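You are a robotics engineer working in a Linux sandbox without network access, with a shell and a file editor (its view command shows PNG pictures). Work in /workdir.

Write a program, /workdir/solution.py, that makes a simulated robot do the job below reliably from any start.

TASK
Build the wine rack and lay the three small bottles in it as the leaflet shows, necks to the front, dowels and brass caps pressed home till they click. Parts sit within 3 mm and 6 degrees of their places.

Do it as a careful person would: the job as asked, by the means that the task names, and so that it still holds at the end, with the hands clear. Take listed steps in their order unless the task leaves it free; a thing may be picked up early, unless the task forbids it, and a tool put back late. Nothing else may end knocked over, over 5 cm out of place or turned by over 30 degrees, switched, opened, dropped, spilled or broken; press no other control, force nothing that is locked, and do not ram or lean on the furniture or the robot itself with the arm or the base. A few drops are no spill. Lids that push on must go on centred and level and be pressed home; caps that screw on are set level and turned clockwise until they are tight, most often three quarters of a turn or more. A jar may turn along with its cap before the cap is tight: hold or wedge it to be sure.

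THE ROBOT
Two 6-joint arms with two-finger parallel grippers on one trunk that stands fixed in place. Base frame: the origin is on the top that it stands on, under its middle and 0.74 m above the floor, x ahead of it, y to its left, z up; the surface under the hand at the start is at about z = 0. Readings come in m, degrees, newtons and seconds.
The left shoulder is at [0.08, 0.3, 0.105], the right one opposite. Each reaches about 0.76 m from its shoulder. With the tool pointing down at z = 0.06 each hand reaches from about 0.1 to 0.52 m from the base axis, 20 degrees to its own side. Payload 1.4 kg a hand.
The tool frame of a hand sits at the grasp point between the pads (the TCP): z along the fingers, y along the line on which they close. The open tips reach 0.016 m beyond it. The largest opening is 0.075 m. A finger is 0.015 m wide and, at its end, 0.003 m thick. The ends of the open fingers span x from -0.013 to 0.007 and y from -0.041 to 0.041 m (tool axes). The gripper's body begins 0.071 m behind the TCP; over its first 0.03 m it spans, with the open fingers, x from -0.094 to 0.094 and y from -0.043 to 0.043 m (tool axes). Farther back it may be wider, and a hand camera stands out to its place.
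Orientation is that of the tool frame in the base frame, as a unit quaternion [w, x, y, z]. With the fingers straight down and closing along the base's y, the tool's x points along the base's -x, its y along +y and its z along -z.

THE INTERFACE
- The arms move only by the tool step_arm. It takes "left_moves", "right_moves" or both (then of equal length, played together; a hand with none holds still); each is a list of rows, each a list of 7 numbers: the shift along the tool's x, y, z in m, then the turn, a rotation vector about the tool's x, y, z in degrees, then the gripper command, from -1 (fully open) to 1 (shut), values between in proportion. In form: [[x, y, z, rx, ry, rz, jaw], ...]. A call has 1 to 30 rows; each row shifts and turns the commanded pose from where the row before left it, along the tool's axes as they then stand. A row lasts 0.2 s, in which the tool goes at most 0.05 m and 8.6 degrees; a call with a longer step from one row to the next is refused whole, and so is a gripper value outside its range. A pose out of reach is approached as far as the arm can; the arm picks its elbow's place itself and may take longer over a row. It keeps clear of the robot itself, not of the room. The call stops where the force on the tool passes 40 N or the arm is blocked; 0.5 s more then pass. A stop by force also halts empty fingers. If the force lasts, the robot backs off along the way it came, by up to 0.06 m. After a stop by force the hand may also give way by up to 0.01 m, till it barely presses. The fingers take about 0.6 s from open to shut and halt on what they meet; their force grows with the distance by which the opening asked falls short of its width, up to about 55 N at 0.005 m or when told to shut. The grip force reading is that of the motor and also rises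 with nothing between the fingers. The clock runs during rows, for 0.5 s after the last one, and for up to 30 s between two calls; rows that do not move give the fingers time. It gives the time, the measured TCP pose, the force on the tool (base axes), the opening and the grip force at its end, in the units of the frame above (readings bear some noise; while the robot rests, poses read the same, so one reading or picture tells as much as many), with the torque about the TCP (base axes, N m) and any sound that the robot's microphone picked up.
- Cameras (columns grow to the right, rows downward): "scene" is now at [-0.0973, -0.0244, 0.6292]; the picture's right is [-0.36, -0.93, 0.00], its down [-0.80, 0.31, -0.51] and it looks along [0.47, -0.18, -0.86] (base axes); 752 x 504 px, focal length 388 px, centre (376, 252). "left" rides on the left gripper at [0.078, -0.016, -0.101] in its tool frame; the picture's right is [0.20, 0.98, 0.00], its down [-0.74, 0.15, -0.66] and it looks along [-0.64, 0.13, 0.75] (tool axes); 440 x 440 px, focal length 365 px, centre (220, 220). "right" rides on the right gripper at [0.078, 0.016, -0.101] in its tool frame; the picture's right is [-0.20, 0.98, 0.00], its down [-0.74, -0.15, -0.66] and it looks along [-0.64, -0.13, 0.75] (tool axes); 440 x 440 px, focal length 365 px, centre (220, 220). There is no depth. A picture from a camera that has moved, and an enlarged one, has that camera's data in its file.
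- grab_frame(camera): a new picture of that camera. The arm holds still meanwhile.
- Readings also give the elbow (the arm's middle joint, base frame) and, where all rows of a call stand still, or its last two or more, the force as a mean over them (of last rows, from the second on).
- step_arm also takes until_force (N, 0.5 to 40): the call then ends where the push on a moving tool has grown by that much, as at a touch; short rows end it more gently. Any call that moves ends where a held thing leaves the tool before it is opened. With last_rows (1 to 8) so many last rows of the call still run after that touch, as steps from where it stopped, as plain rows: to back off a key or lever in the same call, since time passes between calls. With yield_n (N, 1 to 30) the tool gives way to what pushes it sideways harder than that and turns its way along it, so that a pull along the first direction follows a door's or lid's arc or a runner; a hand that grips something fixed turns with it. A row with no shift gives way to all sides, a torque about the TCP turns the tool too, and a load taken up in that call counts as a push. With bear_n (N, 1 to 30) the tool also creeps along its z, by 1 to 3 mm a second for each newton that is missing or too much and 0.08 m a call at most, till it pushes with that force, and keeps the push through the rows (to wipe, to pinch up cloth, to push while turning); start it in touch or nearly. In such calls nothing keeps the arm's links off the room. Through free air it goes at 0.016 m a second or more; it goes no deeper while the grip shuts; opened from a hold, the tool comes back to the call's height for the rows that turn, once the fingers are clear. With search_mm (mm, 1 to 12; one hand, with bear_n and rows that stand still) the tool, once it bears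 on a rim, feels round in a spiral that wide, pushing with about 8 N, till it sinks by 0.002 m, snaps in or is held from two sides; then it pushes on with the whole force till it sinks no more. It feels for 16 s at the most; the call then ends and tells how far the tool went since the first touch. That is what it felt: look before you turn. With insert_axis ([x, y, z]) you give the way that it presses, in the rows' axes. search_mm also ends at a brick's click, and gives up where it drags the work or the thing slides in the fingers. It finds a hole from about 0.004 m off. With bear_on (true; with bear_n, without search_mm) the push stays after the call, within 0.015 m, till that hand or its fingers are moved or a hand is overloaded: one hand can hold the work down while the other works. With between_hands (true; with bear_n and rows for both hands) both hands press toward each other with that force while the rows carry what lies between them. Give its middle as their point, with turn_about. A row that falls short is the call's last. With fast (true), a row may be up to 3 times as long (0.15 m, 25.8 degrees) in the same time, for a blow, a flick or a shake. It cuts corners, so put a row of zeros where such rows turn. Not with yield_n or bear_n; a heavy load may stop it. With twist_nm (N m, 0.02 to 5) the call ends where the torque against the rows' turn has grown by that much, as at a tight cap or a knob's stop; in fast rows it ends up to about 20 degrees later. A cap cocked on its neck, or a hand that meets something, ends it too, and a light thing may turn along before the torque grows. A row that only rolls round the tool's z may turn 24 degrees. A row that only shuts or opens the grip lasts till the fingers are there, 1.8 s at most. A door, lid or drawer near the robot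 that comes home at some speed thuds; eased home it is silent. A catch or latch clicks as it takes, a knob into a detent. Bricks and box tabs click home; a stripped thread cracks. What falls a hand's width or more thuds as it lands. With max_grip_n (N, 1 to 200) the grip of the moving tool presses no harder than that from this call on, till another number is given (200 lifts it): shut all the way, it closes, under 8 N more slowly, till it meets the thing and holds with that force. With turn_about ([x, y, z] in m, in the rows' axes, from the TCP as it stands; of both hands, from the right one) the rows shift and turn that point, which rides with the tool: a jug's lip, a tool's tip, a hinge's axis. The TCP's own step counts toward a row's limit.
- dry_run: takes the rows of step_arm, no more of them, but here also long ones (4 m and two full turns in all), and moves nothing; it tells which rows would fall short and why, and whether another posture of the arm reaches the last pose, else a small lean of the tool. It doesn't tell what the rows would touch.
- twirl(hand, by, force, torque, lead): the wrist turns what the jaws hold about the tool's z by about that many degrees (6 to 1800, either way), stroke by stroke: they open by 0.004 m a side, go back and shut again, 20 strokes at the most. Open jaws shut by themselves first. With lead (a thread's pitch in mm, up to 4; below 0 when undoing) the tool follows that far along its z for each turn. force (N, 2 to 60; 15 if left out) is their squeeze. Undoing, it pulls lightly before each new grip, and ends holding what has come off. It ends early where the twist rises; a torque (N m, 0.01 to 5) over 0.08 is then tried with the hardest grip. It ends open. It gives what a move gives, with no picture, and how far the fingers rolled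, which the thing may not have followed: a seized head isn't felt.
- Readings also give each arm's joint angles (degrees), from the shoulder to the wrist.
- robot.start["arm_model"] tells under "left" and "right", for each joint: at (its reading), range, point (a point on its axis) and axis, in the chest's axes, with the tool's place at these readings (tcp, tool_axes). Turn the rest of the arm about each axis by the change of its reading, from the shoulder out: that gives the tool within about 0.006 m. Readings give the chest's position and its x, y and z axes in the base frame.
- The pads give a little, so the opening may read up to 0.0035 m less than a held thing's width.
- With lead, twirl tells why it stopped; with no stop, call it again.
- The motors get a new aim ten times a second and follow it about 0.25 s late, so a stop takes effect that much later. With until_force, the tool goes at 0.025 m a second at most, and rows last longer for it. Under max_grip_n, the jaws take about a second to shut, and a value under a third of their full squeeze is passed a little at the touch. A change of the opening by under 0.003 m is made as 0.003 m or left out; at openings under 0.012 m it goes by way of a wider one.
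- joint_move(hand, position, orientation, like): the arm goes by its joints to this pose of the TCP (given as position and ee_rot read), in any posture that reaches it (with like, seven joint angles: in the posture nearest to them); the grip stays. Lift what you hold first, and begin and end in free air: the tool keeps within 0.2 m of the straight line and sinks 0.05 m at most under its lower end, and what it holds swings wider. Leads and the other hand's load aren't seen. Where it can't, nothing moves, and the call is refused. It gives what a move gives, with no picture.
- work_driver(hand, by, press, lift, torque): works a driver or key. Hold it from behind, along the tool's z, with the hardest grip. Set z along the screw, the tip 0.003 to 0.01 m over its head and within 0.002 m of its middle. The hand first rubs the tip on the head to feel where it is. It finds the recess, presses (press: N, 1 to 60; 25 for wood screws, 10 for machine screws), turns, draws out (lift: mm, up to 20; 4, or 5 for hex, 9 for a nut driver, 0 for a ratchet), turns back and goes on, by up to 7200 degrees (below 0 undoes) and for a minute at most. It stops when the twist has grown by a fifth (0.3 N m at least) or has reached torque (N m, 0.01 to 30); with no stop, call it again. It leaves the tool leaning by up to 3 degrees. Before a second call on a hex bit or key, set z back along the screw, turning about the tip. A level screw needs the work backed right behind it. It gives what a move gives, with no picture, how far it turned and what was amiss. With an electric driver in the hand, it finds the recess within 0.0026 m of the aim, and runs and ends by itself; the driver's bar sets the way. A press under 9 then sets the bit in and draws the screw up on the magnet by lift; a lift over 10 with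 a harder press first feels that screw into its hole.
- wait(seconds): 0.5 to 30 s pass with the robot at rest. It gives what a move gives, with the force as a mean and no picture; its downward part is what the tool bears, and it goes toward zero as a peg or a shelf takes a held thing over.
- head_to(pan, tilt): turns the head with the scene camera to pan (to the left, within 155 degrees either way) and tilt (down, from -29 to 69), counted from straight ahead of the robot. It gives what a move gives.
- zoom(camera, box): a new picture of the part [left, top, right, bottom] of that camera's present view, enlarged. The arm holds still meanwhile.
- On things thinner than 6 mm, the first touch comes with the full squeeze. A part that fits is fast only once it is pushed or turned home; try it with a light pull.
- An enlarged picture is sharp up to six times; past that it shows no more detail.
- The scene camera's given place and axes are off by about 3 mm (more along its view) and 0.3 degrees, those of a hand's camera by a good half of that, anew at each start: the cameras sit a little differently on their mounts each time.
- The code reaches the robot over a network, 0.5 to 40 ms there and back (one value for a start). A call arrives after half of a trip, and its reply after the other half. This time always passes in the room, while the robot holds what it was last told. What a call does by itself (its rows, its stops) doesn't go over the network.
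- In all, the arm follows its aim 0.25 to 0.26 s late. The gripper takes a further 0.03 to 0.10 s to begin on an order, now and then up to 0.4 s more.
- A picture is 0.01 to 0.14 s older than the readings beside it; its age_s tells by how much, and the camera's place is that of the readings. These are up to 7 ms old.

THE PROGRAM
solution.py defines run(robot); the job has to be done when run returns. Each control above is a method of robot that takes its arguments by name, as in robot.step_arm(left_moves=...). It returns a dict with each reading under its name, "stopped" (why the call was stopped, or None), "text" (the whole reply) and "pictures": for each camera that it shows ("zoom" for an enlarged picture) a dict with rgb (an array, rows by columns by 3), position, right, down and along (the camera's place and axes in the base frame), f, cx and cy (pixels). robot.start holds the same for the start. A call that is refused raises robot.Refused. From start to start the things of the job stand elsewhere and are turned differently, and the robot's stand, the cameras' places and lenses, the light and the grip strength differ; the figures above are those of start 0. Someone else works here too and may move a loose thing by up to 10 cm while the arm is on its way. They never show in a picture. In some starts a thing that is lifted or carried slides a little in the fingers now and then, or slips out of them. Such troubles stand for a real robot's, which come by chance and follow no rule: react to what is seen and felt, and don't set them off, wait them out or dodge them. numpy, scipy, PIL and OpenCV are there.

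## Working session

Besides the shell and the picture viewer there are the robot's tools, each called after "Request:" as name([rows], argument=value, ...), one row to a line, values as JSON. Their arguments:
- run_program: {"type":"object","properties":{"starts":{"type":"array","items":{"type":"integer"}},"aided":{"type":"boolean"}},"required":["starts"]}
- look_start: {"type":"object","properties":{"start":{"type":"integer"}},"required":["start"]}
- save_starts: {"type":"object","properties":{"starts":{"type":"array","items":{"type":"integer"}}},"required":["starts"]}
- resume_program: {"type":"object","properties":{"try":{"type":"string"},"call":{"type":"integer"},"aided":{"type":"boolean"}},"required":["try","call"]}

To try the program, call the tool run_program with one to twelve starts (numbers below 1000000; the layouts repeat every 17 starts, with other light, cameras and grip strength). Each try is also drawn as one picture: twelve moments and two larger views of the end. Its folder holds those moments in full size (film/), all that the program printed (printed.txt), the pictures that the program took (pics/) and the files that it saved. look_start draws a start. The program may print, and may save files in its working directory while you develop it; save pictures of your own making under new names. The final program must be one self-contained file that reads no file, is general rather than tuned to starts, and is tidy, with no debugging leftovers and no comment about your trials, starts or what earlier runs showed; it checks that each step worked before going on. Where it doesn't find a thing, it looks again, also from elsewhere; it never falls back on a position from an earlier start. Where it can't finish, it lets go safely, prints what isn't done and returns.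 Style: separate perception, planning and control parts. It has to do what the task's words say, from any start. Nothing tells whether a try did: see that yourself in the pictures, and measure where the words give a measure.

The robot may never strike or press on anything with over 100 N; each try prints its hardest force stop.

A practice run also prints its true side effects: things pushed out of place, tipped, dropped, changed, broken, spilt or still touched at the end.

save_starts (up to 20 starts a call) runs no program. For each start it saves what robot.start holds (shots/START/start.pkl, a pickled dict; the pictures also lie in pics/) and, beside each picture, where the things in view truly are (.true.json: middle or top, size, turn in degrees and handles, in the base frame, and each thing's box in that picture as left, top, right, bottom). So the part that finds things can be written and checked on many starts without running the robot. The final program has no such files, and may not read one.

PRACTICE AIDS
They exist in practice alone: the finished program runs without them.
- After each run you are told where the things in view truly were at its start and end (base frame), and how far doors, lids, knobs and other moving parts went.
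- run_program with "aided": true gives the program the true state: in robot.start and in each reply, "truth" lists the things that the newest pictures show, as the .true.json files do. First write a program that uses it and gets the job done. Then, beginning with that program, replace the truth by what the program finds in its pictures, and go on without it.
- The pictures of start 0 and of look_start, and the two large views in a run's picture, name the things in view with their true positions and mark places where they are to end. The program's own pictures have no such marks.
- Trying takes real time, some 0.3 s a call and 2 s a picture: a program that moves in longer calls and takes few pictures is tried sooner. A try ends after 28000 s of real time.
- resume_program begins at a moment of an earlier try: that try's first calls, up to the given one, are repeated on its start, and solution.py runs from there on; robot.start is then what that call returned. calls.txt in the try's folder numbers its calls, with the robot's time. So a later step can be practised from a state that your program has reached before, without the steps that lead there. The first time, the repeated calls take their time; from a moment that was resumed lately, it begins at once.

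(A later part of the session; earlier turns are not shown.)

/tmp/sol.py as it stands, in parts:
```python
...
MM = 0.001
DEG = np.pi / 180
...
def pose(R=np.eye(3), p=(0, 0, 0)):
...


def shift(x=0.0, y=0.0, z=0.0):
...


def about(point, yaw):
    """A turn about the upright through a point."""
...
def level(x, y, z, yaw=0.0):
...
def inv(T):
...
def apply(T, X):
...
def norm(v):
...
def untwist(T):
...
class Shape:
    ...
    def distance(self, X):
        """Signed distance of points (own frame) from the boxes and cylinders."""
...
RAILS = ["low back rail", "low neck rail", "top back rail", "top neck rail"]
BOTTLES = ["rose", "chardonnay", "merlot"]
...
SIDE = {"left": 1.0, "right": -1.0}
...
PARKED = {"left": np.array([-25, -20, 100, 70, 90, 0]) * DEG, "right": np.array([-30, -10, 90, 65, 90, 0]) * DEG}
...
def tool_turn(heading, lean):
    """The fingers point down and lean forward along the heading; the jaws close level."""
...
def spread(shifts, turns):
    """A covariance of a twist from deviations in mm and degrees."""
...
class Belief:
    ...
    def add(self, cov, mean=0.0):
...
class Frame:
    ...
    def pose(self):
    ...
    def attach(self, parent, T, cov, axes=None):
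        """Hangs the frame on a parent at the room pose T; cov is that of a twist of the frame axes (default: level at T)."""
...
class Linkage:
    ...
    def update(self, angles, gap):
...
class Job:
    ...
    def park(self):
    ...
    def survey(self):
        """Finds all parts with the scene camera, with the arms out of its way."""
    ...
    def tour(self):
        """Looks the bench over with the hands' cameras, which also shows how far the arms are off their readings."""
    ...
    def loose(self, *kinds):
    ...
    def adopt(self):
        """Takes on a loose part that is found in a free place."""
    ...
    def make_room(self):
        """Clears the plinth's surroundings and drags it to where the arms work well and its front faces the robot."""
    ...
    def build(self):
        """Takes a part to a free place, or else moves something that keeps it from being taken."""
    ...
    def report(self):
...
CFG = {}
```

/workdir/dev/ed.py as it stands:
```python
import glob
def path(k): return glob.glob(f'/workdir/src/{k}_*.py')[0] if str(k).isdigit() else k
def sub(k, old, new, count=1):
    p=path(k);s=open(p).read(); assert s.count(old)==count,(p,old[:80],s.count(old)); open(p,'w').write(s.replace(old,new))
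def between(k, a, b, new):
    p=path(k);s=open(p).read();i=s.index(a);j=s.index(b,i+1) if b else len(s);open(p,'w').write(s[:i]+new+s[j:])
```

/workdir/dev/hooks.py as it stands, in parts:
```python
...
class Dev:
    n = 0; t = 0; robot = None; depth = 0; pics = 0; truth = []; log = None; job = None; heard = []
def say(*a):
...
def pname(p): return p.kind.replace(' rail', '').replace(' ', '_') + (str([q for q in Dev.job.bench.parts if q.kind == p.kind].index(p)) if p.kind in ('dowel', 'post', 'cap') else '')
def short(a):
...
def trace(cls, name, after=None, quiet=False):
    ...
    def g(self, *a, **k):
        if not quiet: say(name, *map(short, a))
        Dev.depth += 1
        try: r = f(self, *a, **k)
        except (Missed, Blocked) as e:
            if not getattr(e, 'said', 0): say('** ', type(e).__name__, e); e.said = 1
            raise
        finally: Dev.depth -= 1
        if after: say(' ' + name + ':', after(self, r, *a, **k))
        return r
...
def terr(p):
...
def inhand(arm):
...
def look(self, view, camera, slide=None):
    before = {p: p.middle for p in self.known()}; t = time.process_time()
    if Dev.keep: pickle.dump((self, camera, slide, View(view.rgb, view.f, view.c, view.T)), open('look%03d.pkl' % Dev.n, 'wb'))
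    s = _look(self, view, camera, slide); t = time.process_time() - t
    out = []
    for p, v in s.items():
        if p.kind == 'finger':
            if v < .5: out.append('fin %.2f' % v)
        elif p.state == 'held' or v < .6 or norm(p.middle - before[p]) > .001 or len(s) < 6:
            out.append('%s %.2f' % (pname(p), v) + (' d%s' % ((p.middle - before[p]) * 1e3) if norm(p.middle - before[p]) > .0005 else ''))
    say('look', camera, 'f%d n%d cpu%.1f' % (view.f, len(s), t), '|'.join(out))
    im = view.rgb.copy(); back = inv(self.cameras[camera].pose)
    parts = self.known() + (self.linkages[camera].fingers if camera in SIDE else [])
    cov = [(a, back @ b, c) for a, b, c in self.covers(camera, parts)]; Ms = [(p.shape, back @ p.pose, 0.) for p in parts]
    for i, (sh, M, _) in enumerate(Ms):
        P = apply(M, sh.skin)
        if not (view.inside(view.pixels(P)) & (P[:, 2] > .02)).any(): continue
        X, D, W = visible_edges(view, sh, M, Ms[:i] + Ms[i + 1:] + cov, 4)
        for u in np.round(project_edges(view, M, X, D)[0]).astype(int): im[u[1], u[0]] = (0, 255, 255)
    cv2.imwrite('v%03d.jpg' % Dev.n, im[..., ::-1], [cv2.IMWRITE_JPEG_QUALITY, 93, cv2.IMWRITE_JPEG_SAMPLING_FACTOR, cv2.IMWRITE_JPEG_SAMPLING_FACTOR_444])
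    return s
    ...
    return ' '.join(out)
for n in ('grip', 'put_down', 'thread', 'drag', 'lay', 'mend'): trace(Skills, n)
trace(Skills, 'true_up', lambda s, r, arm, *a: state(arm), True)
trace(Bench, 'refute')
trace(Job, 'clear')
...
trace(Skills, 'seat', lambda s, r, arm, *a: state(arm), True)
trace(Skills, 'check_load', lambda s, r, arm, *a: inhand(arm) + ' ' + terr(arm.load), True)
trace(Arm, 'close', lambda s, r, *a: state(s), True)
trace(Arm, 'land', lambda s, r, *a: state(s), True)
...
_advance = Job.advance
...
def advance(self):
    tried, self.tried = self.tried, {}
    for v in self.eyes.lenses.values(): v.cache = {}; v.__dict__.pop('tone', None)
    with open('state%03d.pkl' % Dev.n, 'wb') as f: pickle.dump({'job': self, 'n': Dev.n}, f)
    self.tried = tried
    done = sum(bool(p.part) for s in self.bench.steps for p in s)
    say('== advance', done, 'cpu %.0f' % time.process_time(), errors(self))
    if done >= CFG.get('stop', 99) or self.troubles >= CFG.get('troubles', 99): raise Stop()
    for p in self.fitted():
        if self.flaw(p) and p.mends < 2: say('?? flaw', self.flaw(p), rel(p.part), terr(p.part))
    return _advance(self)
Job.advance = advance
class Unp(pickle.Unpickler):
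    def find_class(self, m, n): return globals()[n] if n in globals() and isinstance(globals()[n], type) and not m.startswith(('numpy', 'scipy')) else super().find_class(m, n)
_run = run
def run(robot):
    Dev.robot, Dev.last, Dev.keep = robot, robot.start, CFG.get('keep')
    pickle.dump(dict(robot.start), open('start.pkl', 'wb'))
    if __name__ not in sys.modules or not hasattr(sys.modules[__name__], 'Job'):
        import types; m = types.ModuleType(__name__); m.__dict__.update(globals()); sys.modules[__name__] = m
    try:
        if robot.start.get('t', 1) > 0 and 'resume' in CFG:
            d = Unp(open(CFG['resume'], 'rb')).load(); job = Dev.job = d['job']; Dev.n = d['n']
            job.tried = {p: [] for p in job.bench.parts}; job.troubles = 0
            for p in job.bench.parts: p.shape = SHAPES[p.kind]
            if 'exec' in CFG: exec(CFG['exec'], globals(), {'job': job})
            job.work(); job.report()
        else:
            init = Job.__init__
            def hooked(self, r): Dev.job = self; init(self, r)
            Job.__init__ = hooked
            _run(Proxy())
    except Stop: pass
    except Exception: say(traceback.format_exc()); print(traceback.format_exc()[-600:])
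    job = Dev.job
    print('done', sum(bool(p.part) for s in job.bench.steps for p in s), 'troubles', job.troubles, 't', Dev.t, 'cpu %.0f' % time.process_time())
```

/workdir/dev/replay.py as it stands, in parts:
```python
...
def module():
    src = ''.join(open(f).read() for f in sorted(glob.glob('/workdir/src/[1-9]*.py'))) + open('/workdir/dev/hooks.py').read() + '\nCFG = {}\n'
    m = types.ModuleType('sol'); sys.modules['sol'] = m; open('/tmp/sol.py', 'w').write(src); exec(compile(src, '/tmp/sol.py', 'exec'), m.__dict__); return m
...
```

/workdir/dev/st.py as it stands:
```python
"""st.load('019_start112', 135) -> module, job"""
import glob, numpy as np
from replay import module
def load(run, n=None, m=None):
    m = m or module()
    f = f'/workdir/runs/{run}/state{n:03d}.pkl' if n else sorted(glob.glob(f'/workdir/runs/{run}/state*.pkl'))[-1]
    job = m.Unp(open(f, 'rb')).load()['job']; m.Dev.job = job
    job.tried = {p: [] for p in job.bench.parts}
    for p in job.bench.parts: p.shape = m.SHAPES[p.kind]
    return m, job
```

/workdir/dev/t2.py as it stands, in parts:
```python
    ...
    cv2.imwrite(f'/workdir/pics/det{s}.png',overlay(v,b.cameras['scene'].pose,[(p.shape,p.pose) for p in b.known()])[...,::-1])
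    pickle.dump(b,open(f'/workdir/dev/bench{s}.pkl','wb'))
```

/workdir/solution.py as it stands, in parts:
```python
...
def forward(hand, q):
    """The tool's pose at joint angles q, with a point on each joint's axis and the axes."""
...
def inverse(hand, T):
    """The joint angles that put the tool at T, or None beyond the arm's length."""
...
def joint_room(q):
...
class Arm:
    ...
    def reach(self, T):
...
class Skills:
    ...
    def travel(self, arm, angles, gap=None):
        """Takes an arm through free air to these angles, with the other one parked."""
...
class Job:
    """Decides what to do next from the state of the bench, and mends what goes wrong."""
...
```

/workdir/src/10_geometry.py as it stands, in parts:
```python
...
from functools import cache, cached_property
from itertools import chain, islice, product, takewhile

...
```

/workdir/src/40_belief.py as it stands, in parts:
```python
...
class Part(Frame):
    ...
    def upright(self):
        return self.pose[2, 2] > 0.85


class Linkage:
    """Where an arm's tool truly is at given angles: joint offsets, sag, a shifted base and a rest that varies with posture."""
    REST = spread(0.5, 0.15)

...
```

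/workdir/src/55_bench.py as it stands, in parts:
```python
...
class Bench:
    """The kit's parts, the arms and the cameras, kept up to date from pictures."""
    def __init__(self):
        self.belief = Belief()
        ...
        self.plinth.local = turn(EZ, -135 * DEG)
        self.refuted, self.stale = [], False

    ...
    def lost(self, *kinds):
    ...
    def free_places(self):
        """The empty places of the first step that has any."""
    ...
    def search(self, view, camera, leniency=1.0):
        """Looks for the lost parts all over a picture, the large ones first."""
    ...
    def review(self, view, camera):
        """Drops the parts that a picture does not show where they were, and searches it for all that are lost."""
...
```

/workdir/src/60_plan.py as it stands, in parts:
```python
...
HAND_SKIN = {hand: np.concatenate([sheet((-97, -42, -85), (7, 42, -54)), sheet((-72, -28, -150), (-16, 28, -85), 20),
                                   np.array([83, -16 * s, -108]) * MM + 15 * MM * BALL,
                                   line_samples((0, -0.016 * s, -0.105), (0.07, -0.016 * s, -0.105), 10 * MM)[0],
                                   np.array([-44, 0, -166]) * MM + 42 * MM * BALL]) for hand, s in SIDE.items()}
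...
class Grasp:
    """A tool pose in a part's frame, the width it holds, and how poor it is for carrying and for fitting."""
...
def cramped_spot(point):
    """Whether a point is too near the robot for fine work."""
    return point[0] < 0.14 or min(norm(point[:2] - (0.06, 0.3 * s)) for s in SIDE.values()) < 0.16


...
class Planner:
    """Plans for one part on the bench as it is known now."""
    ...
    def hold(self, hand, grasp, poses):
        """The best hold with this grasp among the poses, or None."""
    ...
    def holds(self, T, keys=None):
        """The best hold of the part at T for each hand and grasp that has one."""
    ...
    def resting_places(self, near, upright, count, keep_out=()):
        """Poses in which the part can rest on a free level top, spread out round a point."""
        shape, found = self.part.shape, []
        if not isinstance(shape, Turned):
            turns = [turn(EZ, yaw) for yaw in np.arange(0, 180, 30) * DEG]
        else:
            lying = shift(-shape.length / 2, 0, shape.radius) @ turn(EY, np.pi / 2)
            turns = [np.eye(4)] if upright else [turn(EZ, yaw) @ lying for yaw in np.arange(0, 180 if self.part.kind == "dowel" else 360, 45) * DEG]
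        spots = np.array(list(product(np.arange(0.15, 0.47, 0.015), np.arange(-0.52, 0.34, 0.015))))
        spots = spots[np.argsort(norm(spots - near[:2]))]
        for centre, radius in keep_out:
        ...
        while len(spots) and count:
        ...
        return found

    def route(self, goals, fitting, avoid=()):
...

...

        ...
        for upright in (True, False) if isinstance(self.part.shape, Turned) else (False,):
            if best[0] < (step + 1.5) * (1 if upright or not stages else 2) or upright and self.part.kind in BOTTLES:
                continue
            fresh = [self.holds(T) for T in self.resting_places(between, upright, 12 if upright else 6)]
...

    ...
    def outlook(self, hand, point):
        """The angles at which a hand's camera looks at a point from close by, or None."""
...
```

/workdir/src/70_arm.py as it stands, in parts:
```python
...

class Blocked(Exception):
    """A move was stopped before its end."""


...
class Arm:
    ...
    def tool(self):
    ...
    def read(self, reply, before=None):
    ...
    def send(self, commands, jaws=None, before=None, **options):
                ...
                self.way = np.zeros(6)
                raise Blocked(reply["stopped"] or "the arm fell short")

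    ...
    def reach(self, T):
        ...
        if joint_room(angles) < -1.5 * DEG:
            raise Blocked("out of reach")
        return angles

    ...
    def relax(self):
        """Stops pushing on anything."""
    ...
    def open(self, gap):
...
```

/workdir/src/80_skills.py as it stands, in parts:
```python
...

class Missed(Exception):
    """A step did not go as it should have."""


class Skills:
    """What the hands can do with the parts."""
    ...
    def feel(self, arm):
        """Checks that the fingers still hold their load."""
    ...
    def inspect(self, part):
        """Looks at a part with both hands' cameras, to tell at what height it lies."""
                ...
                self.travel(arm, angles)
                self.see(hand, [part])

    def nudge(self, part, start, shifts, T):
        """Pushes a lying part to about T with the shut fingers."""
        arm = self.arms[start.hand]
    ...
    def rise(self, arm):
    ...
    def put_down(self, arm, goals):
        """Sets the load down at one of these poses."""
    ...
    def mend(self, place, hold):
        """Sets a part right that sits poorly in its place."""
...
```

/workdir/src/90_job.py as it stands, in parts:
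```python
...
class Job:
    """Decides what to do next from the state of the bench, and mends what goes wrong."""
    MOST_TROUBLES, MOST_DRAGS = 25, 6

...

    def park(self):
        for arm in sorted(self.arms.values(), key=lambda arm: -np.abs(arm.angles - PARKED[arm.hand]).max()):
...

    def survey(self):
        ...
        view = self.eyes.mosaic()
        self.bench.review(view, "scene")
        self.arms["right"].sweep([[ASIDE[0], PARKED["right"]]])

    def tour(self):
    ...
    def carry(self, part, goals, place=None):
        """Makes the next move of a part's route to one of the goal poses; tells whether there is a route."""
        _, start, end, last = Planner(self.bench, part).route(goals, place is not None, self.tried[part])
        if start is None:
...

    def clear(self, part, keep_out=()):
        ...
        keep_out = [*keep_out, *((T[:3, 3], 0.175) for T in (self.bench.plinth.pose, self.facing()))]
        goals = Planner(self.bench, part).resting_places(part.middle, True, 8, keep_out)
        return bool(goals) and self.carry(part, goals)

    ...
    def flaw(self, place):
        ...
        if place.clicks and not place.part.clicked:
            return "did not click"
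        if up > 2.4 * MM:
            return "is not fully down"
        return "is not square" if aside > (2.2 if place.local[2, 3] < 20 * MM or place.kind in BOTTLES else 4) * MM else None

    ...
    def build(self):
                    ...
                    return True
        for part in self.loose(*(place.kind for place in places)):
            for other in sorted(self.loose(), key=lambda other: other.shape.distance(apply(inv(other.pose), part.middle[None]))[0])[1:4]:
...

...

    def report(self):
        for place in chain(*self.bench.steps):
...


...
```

```bash
cd /workdir/dev; cat > /tmp/e2.py <<'EOF'
import sys; sys.path.insert(0, '/workdir/dev')
from ed import *
sub('70', '''class Blocked(Exception):
    """A move was stopped before its end."""
''', '''class Missed(Exception):
    """A step did not go as it should have."""
''')
sub('80', '''class Missed(Exception):
    """A step did not go as it should have."""


''', '')
sub('70', 'raise Blocked(reply["stopped"] or "the arm fell short")', 'raise Missed(reply["stopped"] or "the arm fell short")')
sub('70', 'raise Blocked("out of reach")', 'raise Missed("a pose is out of reach")')
sub('80', '''                self.see(hand, [part])

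    def nudge(''', '''                self.see(hand, [part])
        self.see("scene", points=apply(part.pose, part.shape.skin))

    def nudge(''')
sub('40', '''        return self.pose[2, 2] > 0.85
''', '''        return self.pose[2, 2] > 0.85

    @property
    def toppled(self):
        return self.kind in ("dowel", "post", "cap") and not self.upright
''')
sub('55', 'self.refuted, self.stale = [], False', 'self.refuted, self.stale = [], True')
sub('60', '''        spots = np.array(list(product(np.arange(0.15, 0.47, 0.015), np.arange(-0.52, 0.34, 0.015))))
''', '''        spots = np.array(list(filterfalse(cramped_spot, product(np.arange(0.15, 0.47, 0.015), np.arange(-0.52, 0.34, 0.015)))))
''')
sub('60', 'min(norm(point[:2] - (0.06, 0.3 * s)) for s in SIDE.values()) < 0.16', 'np.hypot(point[0] - 0.06, abs(point[1]) - 0.3) < 0.16')
sub('10', 'chain, islice', 'chain, filterfalse, islice')
between('90', '    MOST_TROUBLES, MOST_DRAGS', '    def park(self):', '''    MOST_STEPS, MOST_TROUBLES, MOST_DRAGS = 110, 7, 6

    def __init__(self, robot):
        self.bench = Bench()
        self.skills = Skills(robot, self.bench)
        self.arms, self.eyes = self.skills.arms, self.skills.eyes
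        self.tried, self.inspected = {part: [] for part in self.bench.parts}, set()
        self.drags, self.calibrated = 0, False
        self.mishaps = (Missed, robot.Refused, np.linalg.LinAlgError)

''')
sub('90', '''        self.bench.review(view, "scene")
''', '''        self.bench.review(view, "scene")
        self.inspected.clear()
''')
sub('90', '''        _, start, end, last = Planner(''', '''        if part.toppled and part not in self.inspected:
            self.inspected.add(part)
            self.skills.inspect(part)
        _, start, end, last = Planner(''')
sub('90', '''            return "did not click"
''', '''            return "did not click"
        if place.clicks and place.part.state == "built in":
            return None
''')
between('90', '        for part in self.loose(*(place.kind for place in places)):', '    def report(self):', '''        return any(self.work_free(part) for part in self.loose(*(place.kind for place in places)))

    def work_free(self, part):
        """Makes room for the fingers at a part, by moving a neighbour or by nudging the part itself."""
        def gap(other):
            return other.shape.distance(apply(inv(other.pose) @ part.pose, part.shape.skin)).min()

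        def clear(other):
            return self.clear(other, [(part.middle, part.shape.reach + 0.11)])

        neighbours = sorted((other for other in self.loose() if other is not part and gap(other) < 70 * MM), key=gap)
        if any(Planner(self.bench, part, [other]).holds(part.pose) and clear(other) for other in neighbours):
            return True
        if part.toppled and (push := Planner(self.bench, part).nudge()):
            self.skills.nudge(part, *push)
            return True
        return any(map(clear, neighbours))

    def advance(self):
        """Does the next piece of work; tells whether there was any."""
        bench = self.bench
        if bench.stale:
            self.survey()
        if not self.calibrated:
            self.tour()
            return True
        needed = ["plinth"] + [place.kind for place in bench.free_places()]
        if bench.lost("plinth") or bench.lost(*needed) and not self.loose(*needed):
            self.tour()
            if bench.lost("plinth") or not self.loose(*needed):
                raise Missed(f"the {bench.lost(*needed)[0].kind} is nowhere to be seen")
        if self.adopt() or self.mend() or bench.free_places() and (self.make_room() or self.build()):
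            return True
        if bench.free_places():
            raise Missed(f"there is no way to fit the {bench.free_places()[0].kind}")
        return False

    def free_hands(self):
        """Lifts the hands off what they were at, and sets down what they hold."""
        for arm in self.arms.values():
            if np.abs(arm.angles - PARKED[arm.hand]).max() > 5 * DEG:
                arm.relax()
                with suppress(Missed):
                    self.skills.feel(arm)
                with suppress(Missed):
                    self.skills.rise(arm)
            if part := arm.load:
                planner = Planner(self.bench, part)
                self.skills.put_down(arm, [T for upright in (True, False) for T in planner.resting_places(part.middle, upright, 8)])

    def work(self):
        """Goes on till a last survey shows nothing more to do, or too many troubles come in a row."""
        troubles, checked = 0, False
        for _ in range(self.MOST_STEPS):
            try:
                if troubles:
                    self.free_hands()
                busy, troubles = self.advance(), 0
                if checked and not busy:
                    return
                checked = not busy
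                self.bench.stale |= checked
            except self.mishaps as trouble:
                print(f"Trouble: {trouble}.")
                troubles, self.bench.stale = troubles + 1, True
                if troubles == self.MOST_TROUBLES:
                    break
        for step in (self.free_hands, self.park):
            with suppress(*self.mishaps):
                step()

''')
sub('60', '''        shape, found = self.part.shape, []
        if not isinstance(shape, Turned):
            turns''', '''        shape, found = self.part.shape, []
        if upright and self.part.kind in BOTTLES:
            return []
        if not isinstance(shape, Turned):
            turns''')
sub('60', ' or upright and self.part.kind in BOTTLES:\n                continue', ':\n                continue')
sub('90', 'goals = Planner(self.bench, part).resting_places(part.middle, True, 8, keep_out)', 'goals = Planner(self.bench, part).resting_places(part.middle, part.kind not in BOTTLES + RAILS, 8, keep_out)')
# hooks
h = '/workdir/dev/hooks.py'
sub(h, 'except (Missed, Blocked) as e:', 'except Missed as e:')
sub(h, "say('** ', type(e).__name__, e); e.said = 1", "say('** ', e); e.said = 1; Dev.troubles += 1")
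sub(h, 'n = 0; t = 0;', 'n = 0; t = 0; troubles = 0;')
sub(h, "trace(Skills, 'check_load', lambda s, r, arm, *a: inhand(arm) + ' ' + terr(arm.load), True)\n", '''_refit = Bench.refit
def refit(self, view, camera, part):
    before = part.pose; r = _refit(self, view, camera, part); d = untwist(inv(before) @ part.pose)
    if norm(d) > 1e-9 or part.state != 'held': say('~~ refit', pname(part), part.state, '%.2f' % r, (part.pose - before)[:3, 3] * 1e3, np.degrees(d[3:]))
    return r
Bench.refit = refit
_see = Skills.see
def see(self, camera, *a, **k):
    try: _see(self, camera, *a, **k)
    finally:
        if camera in SIDE and self.arms[camera].load: say('  ' + inhand(self.arms[camera]), terr(self.arms[camera].load))
Skills.see = see
trace(Skills, 'see', None, True); trace(Skills, 'go', None, True); trace(Skills, 'pick', None, True)
''')
sub(h, "('grip', 'put_down', 'thread', 'drag', 'lay', 'mend')", "('grip', 'put_down', 'thread', 'drag', 'lay', 'mend', 'nudge')")
sub(h, "trace(Bench, 'refute')", "trace(Bench, 'refute'); trace(Skills, 'inspect', lambda s, r, p: short(p) + ' ' + terr(p))")
sub(h, "or self.troubles >= CFG.get('troubles', 99)", "or Dev.troubles >= CFG.get('troubles', 99)")
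sub(h, "    return _advance(self)\nJob.advance = advance\n", "    return _advance(self)\nJob.advance = advance\ntrace(Job, 'advance', None, True)\n")
sub(h, "tried, self.tried = self.tried, {}", "tried, self.tried, mishaps, self.mishaps = self.tried, {}, self.mishaps, None")
sub(h, "    self.tried = tried\n", "    self.tried, self.mishaps = tried, mishaps\n")
sub(h, "job.troubles = 0", "job.mishaps = (Missed, robot.Refused)")
sub(h, "'troubles', job.troubles,", "'troubles', Dev.troubles,")
sub(h, "'cpu %.0f' % time.process_time())\n", "'cpu %.0f' % time.process_time(), 'MB', __import__('resource').getrusage(0).ru_maxrss // 1024)\n") if open(h).read().endswith("process_time())\n") else print('tail?')
EOF
python /tmp/e2.py; grep -n Blocked ../src/*.py hooks.py; tail -2 hooks.py
cat > /tmp/a.py <<'EOF'
import sys, time; sys.path.insert(0,'/workdir/dev')
from st import *
for run in ('019_start112','019_start107'):
    m, job = load(run); globals().update({k:v for k,v in m.__dict__.items() if k not in ('load','run')})
    b = job.bench
    d = job.loose('dowel')[0]
    if '112' in run: d.attach(None, shift(.0042,-.001,.0062)@d.pose, spread(1,1))
    near=[o for o in job.loose() if norm(o.middle-d.middle)<.1 and o is not d]
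    print(run, d.middle*1e3, 'outlooks', [np.round(a/DEG) if (a:=Planner(b).outlook(h,d.middle)) is not None else None for h in SIDE])
    for wo in [[]]+[[o] for o in near]+[near]:
        t=time.process_time(); P=Planner(b,d,wo); n=P.nudge()
        print('  without', [short(o) for o in wo], [short(h) for h in P.holds(d.pose).values()], 'nudge', n and (short(n[0]), n[0].tool[:3,3]*1e3, np.array(n[1])*1e3), '%.1fs'%(time.process_time()-t))
EOF
python /tmp/a.py
```

```text
    job = Dev.job
    print('done', sum(bool(p.part) for s in job.bench.steps for p in s), 'troubles', Dev.troubles, 't', Dev.t, 'cpu %.0f' % time.process_time(), 'MB', __import__('resource').getrusage(0).ru_maxrss // 1024)
019_start112 [191.   14.3  14.9] outlooks [array([ 64.,   6., 111.,  49.,  89.,  -1.]), array([ 66.,  14., 101.,  52.,  88.,  -3.])]
  without [] ['hold(left lean 110 x -11 z 38 slack 5 cost 2.4 head -88)', 'hold(left lean -70 x 11 z 10 slack 5 cost 2.4 head -88)', 'hold(left lean -90 x 10 z 24 slack 4 cost 3.6 head -178)', 'hold(left lean -90 x 10 z 24 slack 7 cost 1.4 head -178)', 'hold(left lean -90 x 10 z 24 slack 7 cost 2.5 head 1)', 'hold(left lean -90 x 10 z 24 slack 4 cost 3.6 head -178)', 'hold(left lean -90 x 10 z 24 slack 7 cost 1.4 head -178)', 'hold(left lean -90 x 10 z 24 slack 7 cost 2.5 head 1)', 'hold(right lean -90 x 10 z 24 slack 4 cost 3.7 head -178)', 'hold(right lean -90 x 10 z 24 slack 7 cost 1.5 head -178)', 'hold(right lean -90 x 10 z 24 slack 7 cost 2.2 head 1)', 'hold(right lean -90 x 10 z 24 slack 4 cost 3.7 head -178)', 'hold(right lean -90 x 10 z 24 slack 7 cost 1.5 head -178)', 'hold(right lean -90 x 10 z 24 slack 7 cost 2.2 head 1)'] nudge ('hold(right lean 29 x -7 z 19 slack 9 cost 0.1 head 90)', array([191.8, -28.6,  27.9]), array([[ -0.1,   6. ,   0.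 ],
       [-13. ,  17.7,   0. ]])) 1.2s
  without ['post1[165  97  41]'] ['hold(left lean 110 x -11 z 38 slack 5 cost 1.4 head -88)', 'hold(left lean -70 x 11 z 10 slack 5 cost 1.4 head -88)', 'hold(left lean -52 x 10 z 10 slack 7 cost 0.8 head -88)', 'hold(left lean -46 x 10 z 10 slack 9 cost 1.2 head -99)', 'hold(left lean -40 x 9 z 10 slack 4 cost 3.0 head -88)', 'hold(left lean -90 x 10 z 24 slack 4 cost 3.6 head -178)', 'hold(left lean -90 x 10 z 24 slack 7 cost 1.4 head -178)', 'hold(left lean -90 x 10 z 24 slack 7 cost 2.5 head 1)', 'hold(left lean -90 x 10 z 24 slack 4 cost 3.6 head -178)', 'hold(left lean -90 x 10 z 24 slack 7 cost 1.4 head -178)', 'hold(left lean -90 x 10 z 24 slack 7 cost 2.5 head 1)', 'hold(right lean -90 x 10 z 24 slack 4 cost 3.7 head -178)', 'hold(right lean -90 x 10 z 24 slack 7 cost 1.5 head -178)', 'hold(right lean -90 x 10 z 24 slack 7 cost 2.2 head 1)', 'hold(right lean -90 x 10 z 24 slack 4 cost 3.7 head -178)', 'hold(right lean -90 x 10 z 24 slack 7 cost 1.5 head -178)', 'hold(right lean -90 x 10 z 24 slack 7 cost 2.2 head 1)'] nudge ('hold(right lean 29 x -7 z 19 slack 9 cost 0.1 head 90)', array([191.8, -28.6,  27.9]), array([[ -0.1,   6. ,   0. ],
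       [-13. ,  17.7,   0. ]])) 1.3s
  without ['post1[165  97  41]'] ['hold(left lean 110 x -11 z 38 slack 5 cost 1.4 head -88)', 'hold(left lean -70 x 11 z 10 slack 5 cost 1.4 head -88)', 'hold(left lean -52 x 10 z 10 slack 7 cost 0.8 head -88)', 'hold(left lean -46 x 10 z 10 slack 9 cost 1.2 head -99)', 'hold(left lean -40 x 9 z 10 slack 4 cost 3.0 head -88)', 'hold(left lean -90 x 10 z 24 slack 4 cost 3.6 head -178)', 'hold(left lean -90 x 10 z 24 slack 7 cost 1.4 head -178)', 'hold(left lean -90 x 10 z 24 slack 7 cost 2.5 head 1)', 'hold(left lean -90 x 10 z 24 slack 4 cost 3.6 head -178)', 'hold(left lean -90 x 10 z 24 slack 7 cost 1.4 head -178)', 'hold(left lean -90 x 10 z 24 slack 7 cost 2.5 head 1)', 'hold(right lean -90 x 10 z 24 slack 4 cost 3.7 head -178)', 'hold(right lean -90 x 10 z 24 slack 7 cost 1.5 head -178)', 'hold(right lean -90 x 10 z 24 slack 7 cost 2.2 head 1)', 'hold(right lean -90 x 10 z 24 slack 4 cost 3.7 head -178)', 'hold(right lean -90 x 10 z 24 slack 7 cost 1.5 head -178)', 'hold(right lean -90 x 10 z 24 slack 7 cost 2.2 head 1)'] nudge ('hold(right lean 29 x -7 z 19 slack 9 cost 0.1 head 90)', array([191.8, -28.6,  27.9]), array([[ -0.1,   6. ,   0. ],
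       [-13. ,  17.7,   0. ]])) 1.2s
019_start107 [134.8 233.2   5.6] outlooks [None, None]
  without [] [] nudge None 0.3s
  without ['post2[192 274  50]'] [] nudge None 0.3s
  without ['post3[129 198  41]'] [] nudge None 0.5s
  without ['post2[192 274  50]', 'post3[129 198  41]'] [] nudge None 0.6s
```

```bash
cd /workdir/dev; cat > /tmp/a.py <<'EOF'
import sys, time; sys.path.insert(0,'/workdir/dev')
from st import *
m, job = load('019_start107'); globals().update({k:v for k,v in m.__dict__.items() if k not in ('load','run')})
b = job.bench
d = job.loose('dowel')[0]
near=[o for o in job.loose() if norm(o.middle-d.middle)<.1 and o is not d]
for wo in ([near[1]], near):
  P=Planner(b,d,wo); print([short(o) for o in wo])
  for dx,dy,a in ((-8,0,0),(-14,0,0),(-6,0,-15),(-6,18,-15),(-6,-18,15),(0,0,0)):
    T=shift(dx*MM,dy*MM)@about(d.middle,a*DEG)@d.pose
    print('  ',dx,dy,a,[short(h)[5:-1] for h in P.holds(T).values()])
  for spot in ((135,198,0),(135,268,0),(146,217,7),(146,249,7)):
    out=[]
    for hand, lean in product(SIDE, (-30,-15,0,15,30,45)):
        tips = Grasp(shift(z=(2.5 + abs(lean) / 10) * MM) @ tool_turn(0, lean * DEG) @ shift(z=-15.7 * MM), -5, 0)
        h=Planner(b,None,wo).hold(hand,tips,[level(*np.array(spot)*MM,yaw) for yaw in np.arange(0,360,15)*DEG])
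        if h: out.append(short(h)[5:-1])
    print('   tips',spot,out)
EOF
python /tmp/a.py
```

```text
['post3[129 198  41]']
   -8 0 0 []
   -14 0 0 []
   -6 0 -15 []
   -6 18 -15 []
   -6 -18 15 []
   0 0 0 []
   tips (135, 198, 0) ['left lean -29 x 7 z 19 slack 7 cost 2.8 head -120', 'left lean -14 x 4 z 19 slack 4 cost 4.9 head -120', 'left lean 0 x 0 z 18 slack 4 cost 5.0 head -120', 'left lean 14 x -4 z 19 slack 4 cost 5.4 head -149', 'left lean 29 x -7 z 19 slack 5 cost 4.2 head 14', 'right lean 45 x -11 z 18 slack 4 cost 4.6 head 119']
   tips (135, 268, 0) []
   tips (146, 217, 7) ['left lean -29 x 7 z 19 slack 4 cost 5.0 head -120']
   tips (146, 249, 7) []
['post2[192 274  50]', 'post3[129 198  41]']
   -8 0 0 []
   -14 0 0 []
   -6 0 -15 []
   -6 18 -15 []
   -6 -18 15 []
   0 0 0 []
   tips (135, 198, 0) ['left lean -29 x 7 z 19 slack 7 cost 2.8 head -120', 'left lean -14 x 4 z 19 slack 4 cost 4.9 head -120', 'left lean 0 x 0 z 18 slack 4 cost 5.0 head -120', 'left lean 14 x -4 z 19 slack 4 cost 5.2 head -135', 'left lean 29 x -7 z 19 slack 5 cost 4.2 head 14', 'right lean 45 x -11 z 18 slack 4 cost 4.6 head 119']
   tips (135, 268, 0) []
   tips (146, 217, 7) ['left lean -29 x 7 z 19 slack 4 cost 5.0 head -120']
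   tips (146, 249, 7) []
```

```bash
cd /workdir; cat > dev/x_dry.py <<'EOF'

import pickle
def run(robot):
    job = Job(robot); job.survey(); rng = np.random.default_rng(0); out = []
    def ask(arm, T):
        q = inverse(arm.hand, T)
        if joint_room(q) < 1 * DEG or q[2] < 22 * DEG: return 0
        step = untwist(inv(forward(arm.hand, arm.command)[0]) @ T)
        try: text = robot.dry_run(**{arm.hand + '_moves': [[*step[:3], *step[3:] / DEG, 0.0]]})['text']
        except robot.Refused as e: text = 'REFUSED ' + str(e)
        out.append((arm.hand, q, text)); return 1
    arm = job.arms['right']
    job.skills.travel(arm, arm.reach(shift(0.2, 0.12, 0.16) @ tool_turn(75 * DEG, 40 * DEG)))
    n = 0
    while n < 220:
        n += ask(arm, shift(rng.uniform(0.09, 0.2), rng.uniform(0.16, 0.31), rng.uniform(0.01, 0.08)) @ tool_turn(rng.uniform(50, 130) * DEG, rng.uniform(25, 60) * DEG))
    arm = job.arms['left']
    job.skills.travel(arm, arm.reach(shift(0.2, 0.15, 0.14) @ tool_turn(-60 * DEG, 0)))
    n = 0
    while n < 330:
        r, a = rng.uniform(0.07, 0.18), rng.uniform(-85, -15) * DEG
        n += ask(arm, shift(0.06 + r * np.cos(a), 0.3 + r * np.sin(a), rng.uniform(0.01, 0.08)) @ tool_turn(a + rng.uniform(-100, 100) * DEG, rng.uniform(-35, 30) * DEG))
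    pickle.dump(out, open('dry.pkl', 'wb'))
    print(len(out))
EOF
(cat src/[1-9]*.py | sed '/^def run(robot):/,$d'; cat dev/x_dry.py) > solution.py; python -m py_compile solution.py && echo ok
```

```text
ok
```

Request:
run_program(starts=[107], aided=true)

```text
start 107: the program ran to its end; ended at 55 s after 570 calls; force stops 0; side effects: none; picture: runs/020_start107/film.png
truly, at the start (base frame, m): limestone plinth middle [0.246, -0.099, 0.008], turned -89.0 degrees; rack post middle [0.125, 0.199, 0.042], turned 65.0 degrees; rack post middle [0.187, 0.275, 0.051], turned 9.0 degrees; rack post middle [0.213, 0.144, 0.051], turned -90.0 degrees; rack post middle [0.39, -0.002, 0.042], turned -124.0 degrees; two bottle back rail middle [0.263, 0.175, 0.019], turned -90.0 degrees; two bottle neck rail middle [0.311, 0.175, 0.025], turned -90.0 degrees; one bottle back rail middle [0.359, 0.175, 0.019], turned -90.0 degrees; one bottle neck rail middle [0.446, 0.259, 0.022], turned 77.0 degrees; small merlot bottle middle [0.32, -0.375, 0.043], turned -91.0 degrees; small rose bottle middle [0.319, -0.455, 0.043], turned -91.0 degrees; small chardonnay bottle middle [0.321, -0.295, 0.043], turned -91.0 degrees; beech dowel middle [0.13, 0.234, 0.006], turned 179.0 degrees; brass post cap middle [0.169, -0.28, 0.02], turned -91.0 degrees; beech dowel middle [0.162, 0.206, 0.035], turned -90.0 degrees; beech dowel middle [0.162, 0.144, 0.035], turned -90.0 degrees
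truly, at the end (base frame, m): limestone plinth middle [0.246, -0.099, 0.008], turned -89.0 degrees; rack post middle [0.125, 0.199, 0.042], turned 65.0 degrees; rack post middle [0.187, 0.275, 0.051], turned 9.0 degrees; rack post middle [0.213, 0.144, 0.051], turned -90.0 degrees; rack post middle [0.39, -0.002, 0.042], turned -124.0 degrees; two bottle back rail middle [0.263, 0.175, 0.019], turned -90.0 degrees; two bottle neck rail middle [0.311, 0.175, 0.025], turned -90.0 degrees; one bottle back rail middle [0.359, 0.175, 0.019], turned -90.0 degrees; one bottle neck rail middle [0.446, 0.259, 0.022], turned 77.0 degrees; small merlot bottle middle [0.32, -0.375, 0.043], turned -91.0 degrees; small rose bottle middle [0.319, -0.455, 0.043], turned -91.0 degrees; small chardonnay bottle middle [0.321, -0.295, 0.043], turned -91.0 degrees; beech dowel middle [0.13, 0.234, 0.006], turned 179.0 degrees; brass post cap middle [0.169, -0.28, 0.02], turned -91.0 degrees; beech dowel middle [0.162, 0.206, 0.035], turned -90.0 degrees; brass post cap middle [0.168, -0.342, 0.02], turned -91.0 degrees
550
```

```bash
cd /workdir/dev; cat > /tmp/a.py <<'EOF'
import sys, time, pickle, re, collections; sys.path.insert(0,'/workdir/dev')
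from st import *
m, job = load('019_start107'); globals().update({k:v for k,v in m.__dict__.items() if k not in ('load','run')})
D = pickle.load(open('/workdir/runs/020_start107/dry.pkl','rb'))
c = collections.Counter(re.sub(r'[-\d.]+','#',t)[:260] for _,_,t in D)
for t,k in c.most_common(8): print(k,t)
def seg(X,a,b):
    share = np.clip((X - a) @ (b - a) / norm(b - a) ** 2, 0, 1); d = norm(X - a - share[:, None] * (b - a)); return d.min()*1e3, d.argmin()
rows={'left':[], 'right':[]}
for h,q,t in D:
    T,pts,_=forward(h,q); X=apply(T,HAND_SKIN[h])
    b,s,e = (pts if h=='left' else forward('left',PARKED['left'])[1])[:3]
    d1,i=seg(X,s,e); d2,j=seg(X,b*(1,1,0),b+(0,0,.04))
    rows[h].append((min(d1,d2),d1,d2,q[2]/DEG,'short' in t and 'none' not in t, HAND_SKIN[h][i if d1<d2 else j]*1e3))
for h in rows:
    R=rows[h]; print(h)
    for lo in range(20,100,4):
        S=[r for r in R if lo<=r[0]<lo+4]
        if S: print('  ',lo,len(S),'bad',sum(r[4] for r in S))
pickle.dump(rows,open('/tmp/rows.pkl','wb'))
EOF
python /tmp/a.py
```

```text
246 every row is in reach
111 left hand would fall short: row # (row #: the arm would meet the robot's body; short by # m and # degrees; no clear posture reaches the last pose from here)
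74 left hand would fall short: row # (row #: the arm would meet the robot's body; short by # m and # degrees; no clear posture reaches the last pose from here; it does with the tool turned by [#, #, #] degrees about the base axes)
43 right hand would fall short: row # (row #: the arm would meet the robot's body; short by # m and # degrees; no clear posture reaches the last pose from here)
32 right hand would fall short: row # (row #: the arm would meet the other arm; short by # m and # degrees; no clear posture reaches the last pose from here)
23 right hand would fall short: row # (row #: the arm would meet the other arm; short by # m and # degrees; no clear posture reaches the last pose from here; it does with the tool turned by [#, #, #] degrees about the base axes)
21 right hand would fall short: row # (row #: the arm would meet the robot's body; short by # m and # degrees; no clear posture reaches the last pose from here; it does with the tool turned by [#, #, #] degrees about the base axes)
left
   20 11 bad 11
   24 14 bad 14
   28 15 bad 15
   32 20 bad 20
   36 11 bad 10
   40 15 bad 14
   44 17 bad 14
   48 16 bad 12
   52 13 bad 7
   56 17 bad 11
   60 11 bad 5
   64 6 bad 3
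   68 18 bad 3
   72 13 bad 2
   76 6 bad 0
   80 14 bad 1
   84 15 bad 2
   88 6 bad 1
   92 10 bad 3
   96 6 bad 0
right
   20 3 bad 3
   24 9 bad 9
   28 6 bad 6
   32 1 bad 1
   36 6 bad 6
   40 4 bad 4
   44 5 bad 4
   48 13 bad 12
   52 7 bad 5
   56 8 bad 8
   60 12 bad 7
   64 4 bad 3
   68 12 bad 5
   72 7 bad 2
   76 7 bad 3
   80 8 bad 1
   84 11 bad 4
   88 7 bad 2
   92 8 bad 3
   96 7 bad 2
```

```bash
cd /workdir/dev; cat > /tmp/a.py <<'EOF'
import sys, time, pickle, re, collections; sys.path.insert(0,'/workdir/dev')
from st import *
m, job = load('019_start107'); globals().update({k:v for k,v in m.__dict__.items() if k not in ('load','run')})
D = pickle.load(open('/workdir/runs/020_start107/dry.pkl','rb'))
def seg(X,a,b):
    share = np.clip((X - a) @ (b - a) / norm(b - a) ** 2, 0, 1); d = norm(X - a - share[:, None] * (b - a)); return d.min()*1e3, d.argmin(), share[d.argmin()]
out=[]
for h,q,t in D:
    T,pts,_=forward(h,q); S=HAND_SKIN[h]; X=apply(T,S)
    b,s,e = (pts if h=='left' else forward('left',PARKED['left'])[1])[:3]
    d1,i,sh=seg(X,s,e); d2,j,_=seg(X,b*(1,1,0),b+(0,0,.04)); d3=norm(X[:,:2]).min()*1e3
    bad='short' in t; k=re.search(r'short by ([\d.]+)',t)
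    out.append((h,min(d1,d2),bad,'%s d_up %.0f (sh %.2f) d_col %.0f pole %.0f at %s tcp %s q %s %s %s'%(h[0],d1,sh,d2,d3,np.round(S[i if d1<d2 else j]*1e3).astype(int),np.round(T[:3,3]*1e3).astype(int),np.round(q/DEG).astype(int),k.group(1) if k else '','other' if 'other' in t else '')))
for h in SIDE:
    print('BAD far'); [print(o[3]) for o in sorted(out,key=lambda o:-o[1]) if o[0]==h and o[2] and o[1]>62]
    print('OK near'); [print(o[3]) for o in sorted(out,key=lambda o:o[1]) if o[0]==h and not o[2] and o[1]<56]
EOF
python /tmp/a.py | cut -c1-130 | head -110
```

```text
BAD far
l d_up 102 (sh 0.00) d_col 122 pole 89 at [-16  42 -85] tcp [ 77 136  24] q [ 71 -20 144  56  92  82] 0.012 
l d_up 95 (sh 0.50) d_col 171 pole 5 at [  94  -27 -108] tcp [ 88 125  74] q [ 98  13 114  80 103 -23] 0.003 
l d_up 94 (sh 0.00) d_col 105 pole 158 at [  7  42 -64] tcp [ 92 172  14] q [ 45   3 139  60  74  34] 0.004 
l d_up 93 (sh 0.00) d_col 111 pole 110 at [  7  42 -75] tcp [ 85 148  27] q [ 65 -21 144  57  90  70] 0.014 
l d_up 88 (sh 0.00) d_col 102 pole 148 at [  7  42 -75] tcp [ 92 165  25] q [ 40  -2 141  60  71  43] 0.019 
l d_up 87 (sh 0.23) d_col 120 pole 31 at [  94  -27 -108] tcp [100 150  16] q [ 97  10 130  62 103 -28] 0.01 
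l d_up 85 (sh 0.00) d_col 104 pole 116 at [-28 -42 -54] tcp [ 73 154  65] q [ 96 -28 139  69  85 -87] 0.018 
l d_up 84 (sh 0.00) d_col 103 pole 118 at [-28 -42 -64] tcp [ 99 161  32] q [  57  -21  144   67   62 -109] 0.02 
l d_up 75 (sh 0.00) d_col 90 pole 147 at [  7  42 -85] tcp [ 76 169  27] q [ 38  -6 146  60  68  46] 0.04 
l d_up 73 (sh 0.00) d_col 92 pole 152 at [-39 -42 -64] tcp [135 187  31] q [  46  -25  145   68   67 -109] 0.012 
l d_up 72 (sh 0.00) d_col 91 pole 145 at [  7  42 -75] tcp [100 174  31] q [ 54 -23 145  59  88  54] 0.01 
l d_up 70 (sh 0.00) d_col 88 pole 129 at [ -5 -42 -75] tcp [ 75 169  34] q [119 -22 147  62 103 -62] 0.052 
l d_up 70 (sh 0.00) d_col 86 pole 138 at [  7 -42 -64] tcp [153 229  30] q [ 71  -7 142  63 104 -36] 0.014 
l d_up 68 (sh 0.00) d_col 84 pole 175 at [  7  42 -75] tcp [119 190  34] q [ 20 -12 146  63  72  47] 0.016 
l d_up 68 (sh 0.00) d_col 84 pole 166 at [  7  42 -54] tcp [ 70 194  34] q [ 49  -1 140  67  75  28] 0.039 
l d_up 64 (sh 0.22) d_col 91 pole 131 at [  94   -5 -108] tcp [ 75 187  43] q [ 70 -11 137  66  86  17] 0.005 
l d_up 64 (sh 0.32) d_col 86 pole 80 at [  83  -31 -108] tcp [ 98 198  61] q [102  -8 136  73 103 -29] 0.031 
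l d_up 63 (sh 0.00) d_col 80 pole 137 at [  7 -42 -64] tcp [144 212  41] q [ 80 -22 145  65 102 -54] 0.017 
l d_up 63 (sh 0.00) d_col 83 pole 123 at [-16 -42 -75] tcp [108 184  33] q [ 69 -33 148  64  76 -86] 0.035 
OK near
l d_up 38 (sh 0.24) d_col 87 pole 257 at [ 92  -7 -99] tcp [135 259  33] q [ 21   6 135  70  87   4]  
l d_up 43 (sh 0.27) d_col 82 pole 256 at [  94   -5 -108] tcp [133 265  40] q [ 10  -5 139  70  85  10]  
l d_up 46 (sh 0.00) d_col 57 pole 231 at [  7  32 -54] tcp [151 266  73] q [ 29 -56 146  69 102  30]  
l d_up 48 (sh 0.14) d_col 56 pole 185 at [  83   -1 -108] tcp [113 202  76] q [ 66 -49 144  66  99  24]  
l d_up 48 (sh 0.11) d_col 68 pole 207 at [  94  -27 -108] tcp [183 183  73] q [ 43 -27 136  57  86 -16]  
l d_up 50 (sh 0.20) d_col 77 pole 98 at [  98  -16 -108] tcp [ 96 154  76] q [ 76 -24 133  63  90   2]  
l d_up 51 (sh 0.13) d_col 69 pole 245 at [  83   -1 -108] tcp [144 266  16] q [  4  -9 145  61  85  17]  
l d_up 52 (sh 0.07) d_col 66 pole 110 at [ 83 -27 -97] tcp [109 161  78] q [ 68 -36 139  61  80 -33]  
l d_up 52 (sh 0.20) d_col 87 pole 185 at [ 92  -7 -99] tcp [136 190  56] q [ 53 -11 132  67  89   4]  
l d_up 54 (sh 0.04) d_col 70 pole 251 at [  94   -5 -108] tcp [197 250  15] q [ 16 -13 142  51  90  13]  
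l d_up 54 (sh 0.00) d_col 63 pole 214 at [  83   -1 -108] tcp [174 226  43] q [ 39 -44 151  53 102  31]  
l d_up 54 (sh 0.29) d_col 101 pole 217 at [  98  -16 -108] tcp [154 214  38] q [ 44   6 128  69  91  -2]  
l d_up 54 (sh 0.00) d_col 67 pole 174 at [  83   -1 -108] tcp [138 167  65] q [ 66 -43 146  53 103  27]  
l d_up 54 (sh 0.00) d_col 67 pole 174 at [  83   -1 -108] tcp [134 170  49] q [ 64 -38 147  52  99  26]  
l d_up 56 (sh 0.00) d_col 66 pole 107 at [  83   -1 -108] tcp [ 73 156  63] q [ 92 -45 147  55 104  30]  
BAD far
r d_up 107 (sh 0.21) d_col 116 pole 101 at [-97  42 -54] tcp [131 192  39] q [ 81  20 121 -21  86  -2] 0.016 
r d_up 100 (sh 0.17) d_col 105 pole 105 at [-97   0 -54] tcp [ 91 184  31] q [ 82  22 112  -2  73 -15] 0.027 
r d_up 97 (sh 0.27) d_col 115 pole 99 at [-97  10 -54] tcp [ 93 179  57] q [ 82  20 107   9  76 -14] 0.008 
r d_up 93 (sh 0.28) d_col 111 pole 70 at [-97  42 -54] tcp [ 98 197  50] q [ 87  19 120 -18  95   3] 0.036 
r d_up 93 (sh 0.25) d_col 106 pole 64 at [-97  42 -54] tcp [ 99 186  45] q [ 87  19 117  -9  97   5] 0.035 
r d_up 93 (sh 0.03) d_col 99 pole 107 at [-97  42 -54] tcp [160 200  13] q [ 85  30 107  -5 117  22] 0.018 
r d_up 91 (sh 0.31) d_col 115 pole 109 at [-97  42 -54] tcp [106 202  61] q [ 82  20 113  -8  79  -8] 0.021 
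r d_up 90 (sh 0.18) d_col 101 pole 146 at [-97 -10 -54] tcp [107 194  42] q [ 78  27  99  14  61 -30] 0.014 
r d_up 87 (sh 0.33) d_col 115 pole 85 at [-97  42 -54] tcp [103 197  66] q [ 85  18 113  -7  89  -1] 0.012 
r d_up 86 (sh 0.18) d_col 100 pole 201 at [-97  10 -54] tcp [132 224  44] q [ 73  37  84  23  50 -41] 0.023 
r d_up 85 (sh 0.36) d_col 118 pole 65 at [-97  42 -54] tcp [ 92 195  71] q [ 89  17 115  -9  99   6] 0.005 
r d_up 84 (sh 0.30) d_col 111 pole 112 at [-97  42 -54] tcp [127 211  68] q [ 81  21 112 -10  86  -3] 0.009 
r d_up 85 (sh 0.14) d_col 82 pole 62 at [-97  42 -54] tcp [ 94 188  16] q [ 88  24 113  -5  99   8] 0.056 
r d_up 78 (sh 0.13) d_col 83 pole 176 at [-97  42 -54] tcp [140 219  26] q [ 76  33  94  11  65 -25] 0.019 
r d_up 78 (sh 0.23) d_col 98 pole 76 at [-97  42 -54] tcp [125 188  57] q [ 86  23 101  12 104  15] 0.016 
r d_up 77 (sh 0.22) d_col 92 pole 136 at [-97  42 -54] tcp [127 205  48] q [ 79  27  99  10  76 -14] 0.025 
r d_up 75 (sh 0.07) d_col 74 pole 131 at [-97  42 -54] tcp [135 190  16] q [ 79  32  93  21  80 -14] 0.014 
r d_up 73 (sh 0.14) d_col 85 pole 68 at [-97  42 -54] tcp [117 169  52] q [ 85  32  81  42 100  21] 0.01 
r d_up 71 (sh 0.19) d_col 86 pole 160 at [-97  10 -54] tcp [118 206  49] q [ 79  32  86  27  68 -28] 0.024 
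r d_up 71 (sh 0.30) d_col 101 pole 117 at [-97  42 -54] tcp [127 221  71] q [ 82  23 106  -5  87  -2] 0.005 
r d_up 70 (sh 0.00) d_col 78 pole 156 at [-39  42 -54] tcp [173 249  48] q [ 84  37  86  10 116  22] 0.01 other
r d_up 69 (sh 0.21) d_col 88 pole 90 at [-97  42 -54] tcp [126 186  57] q [83 27 92 25 92  3] 0.014 
r d_up 68 (sh 0.14) d_col 78 pole 67 at [-97  42 -54] tcp [114 171  49] q [85 32 83 40 99 18] 0.015 
r d_up 68 (sh 0.25) d_col 84 pole 121 at [-97  42 -54] tcp [144 231  68] q [ 85  27  99   1 107  13] 0.003 other
r d_up 66 (sh 0.16) d_col 76 pole 54 at [-97  42 -54] tcp [ 97 166  49] q [ 87  30  85  39 100  20] 0.024 
r d_up 65 (sh 0.00) d_col 80 pole 166 at [-85  42 -54] tcp [174 243  22] q [78 44 71 30 88 -3] 0.005 other
r d_up 64 (sh 0.06) d_col 72 pole 166 at [-28  42 -54] tcp [171 267  75] q [ 83  38  77  17 108  16] 0.012 other
r d_up 63 (sh 0.17) d_col 72 pole 111 at [-97  21 -54] tcp [ 98 217  33] q [ 84  28 101   3  81  -8] 0.059 
r d_up 63 (sh 0.09) d_col 68 pole 121 at [-97  42 -54] tcp [136 217  18] q [ 81  31 101   2  88  -2] 0.029 
OK near
r d_up 47 (sh 0.31) d_col 90 pole 223 at [-97  42 -54] tcp [137 253  80] q [ 76  49  51  51  60 -42]  
r d_up 50 (sh 0.21) d_col 80 pole 186 at [-97  42 -54] tcp [156 237  68] q [ 77  44  59  45  77 -21]  
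r d_up 52 (sh 0.32) d_col 93 pole 119 at [-97  42 -54] tcp [108 219  74] q [83 27 92 17 81 -9]  
r d_up 52 (sh 0.11) d_col 66 pole 215 at [-97  42 -54] tcp [168 229  46] q [ 76  52  50  56  73 -34]  
```

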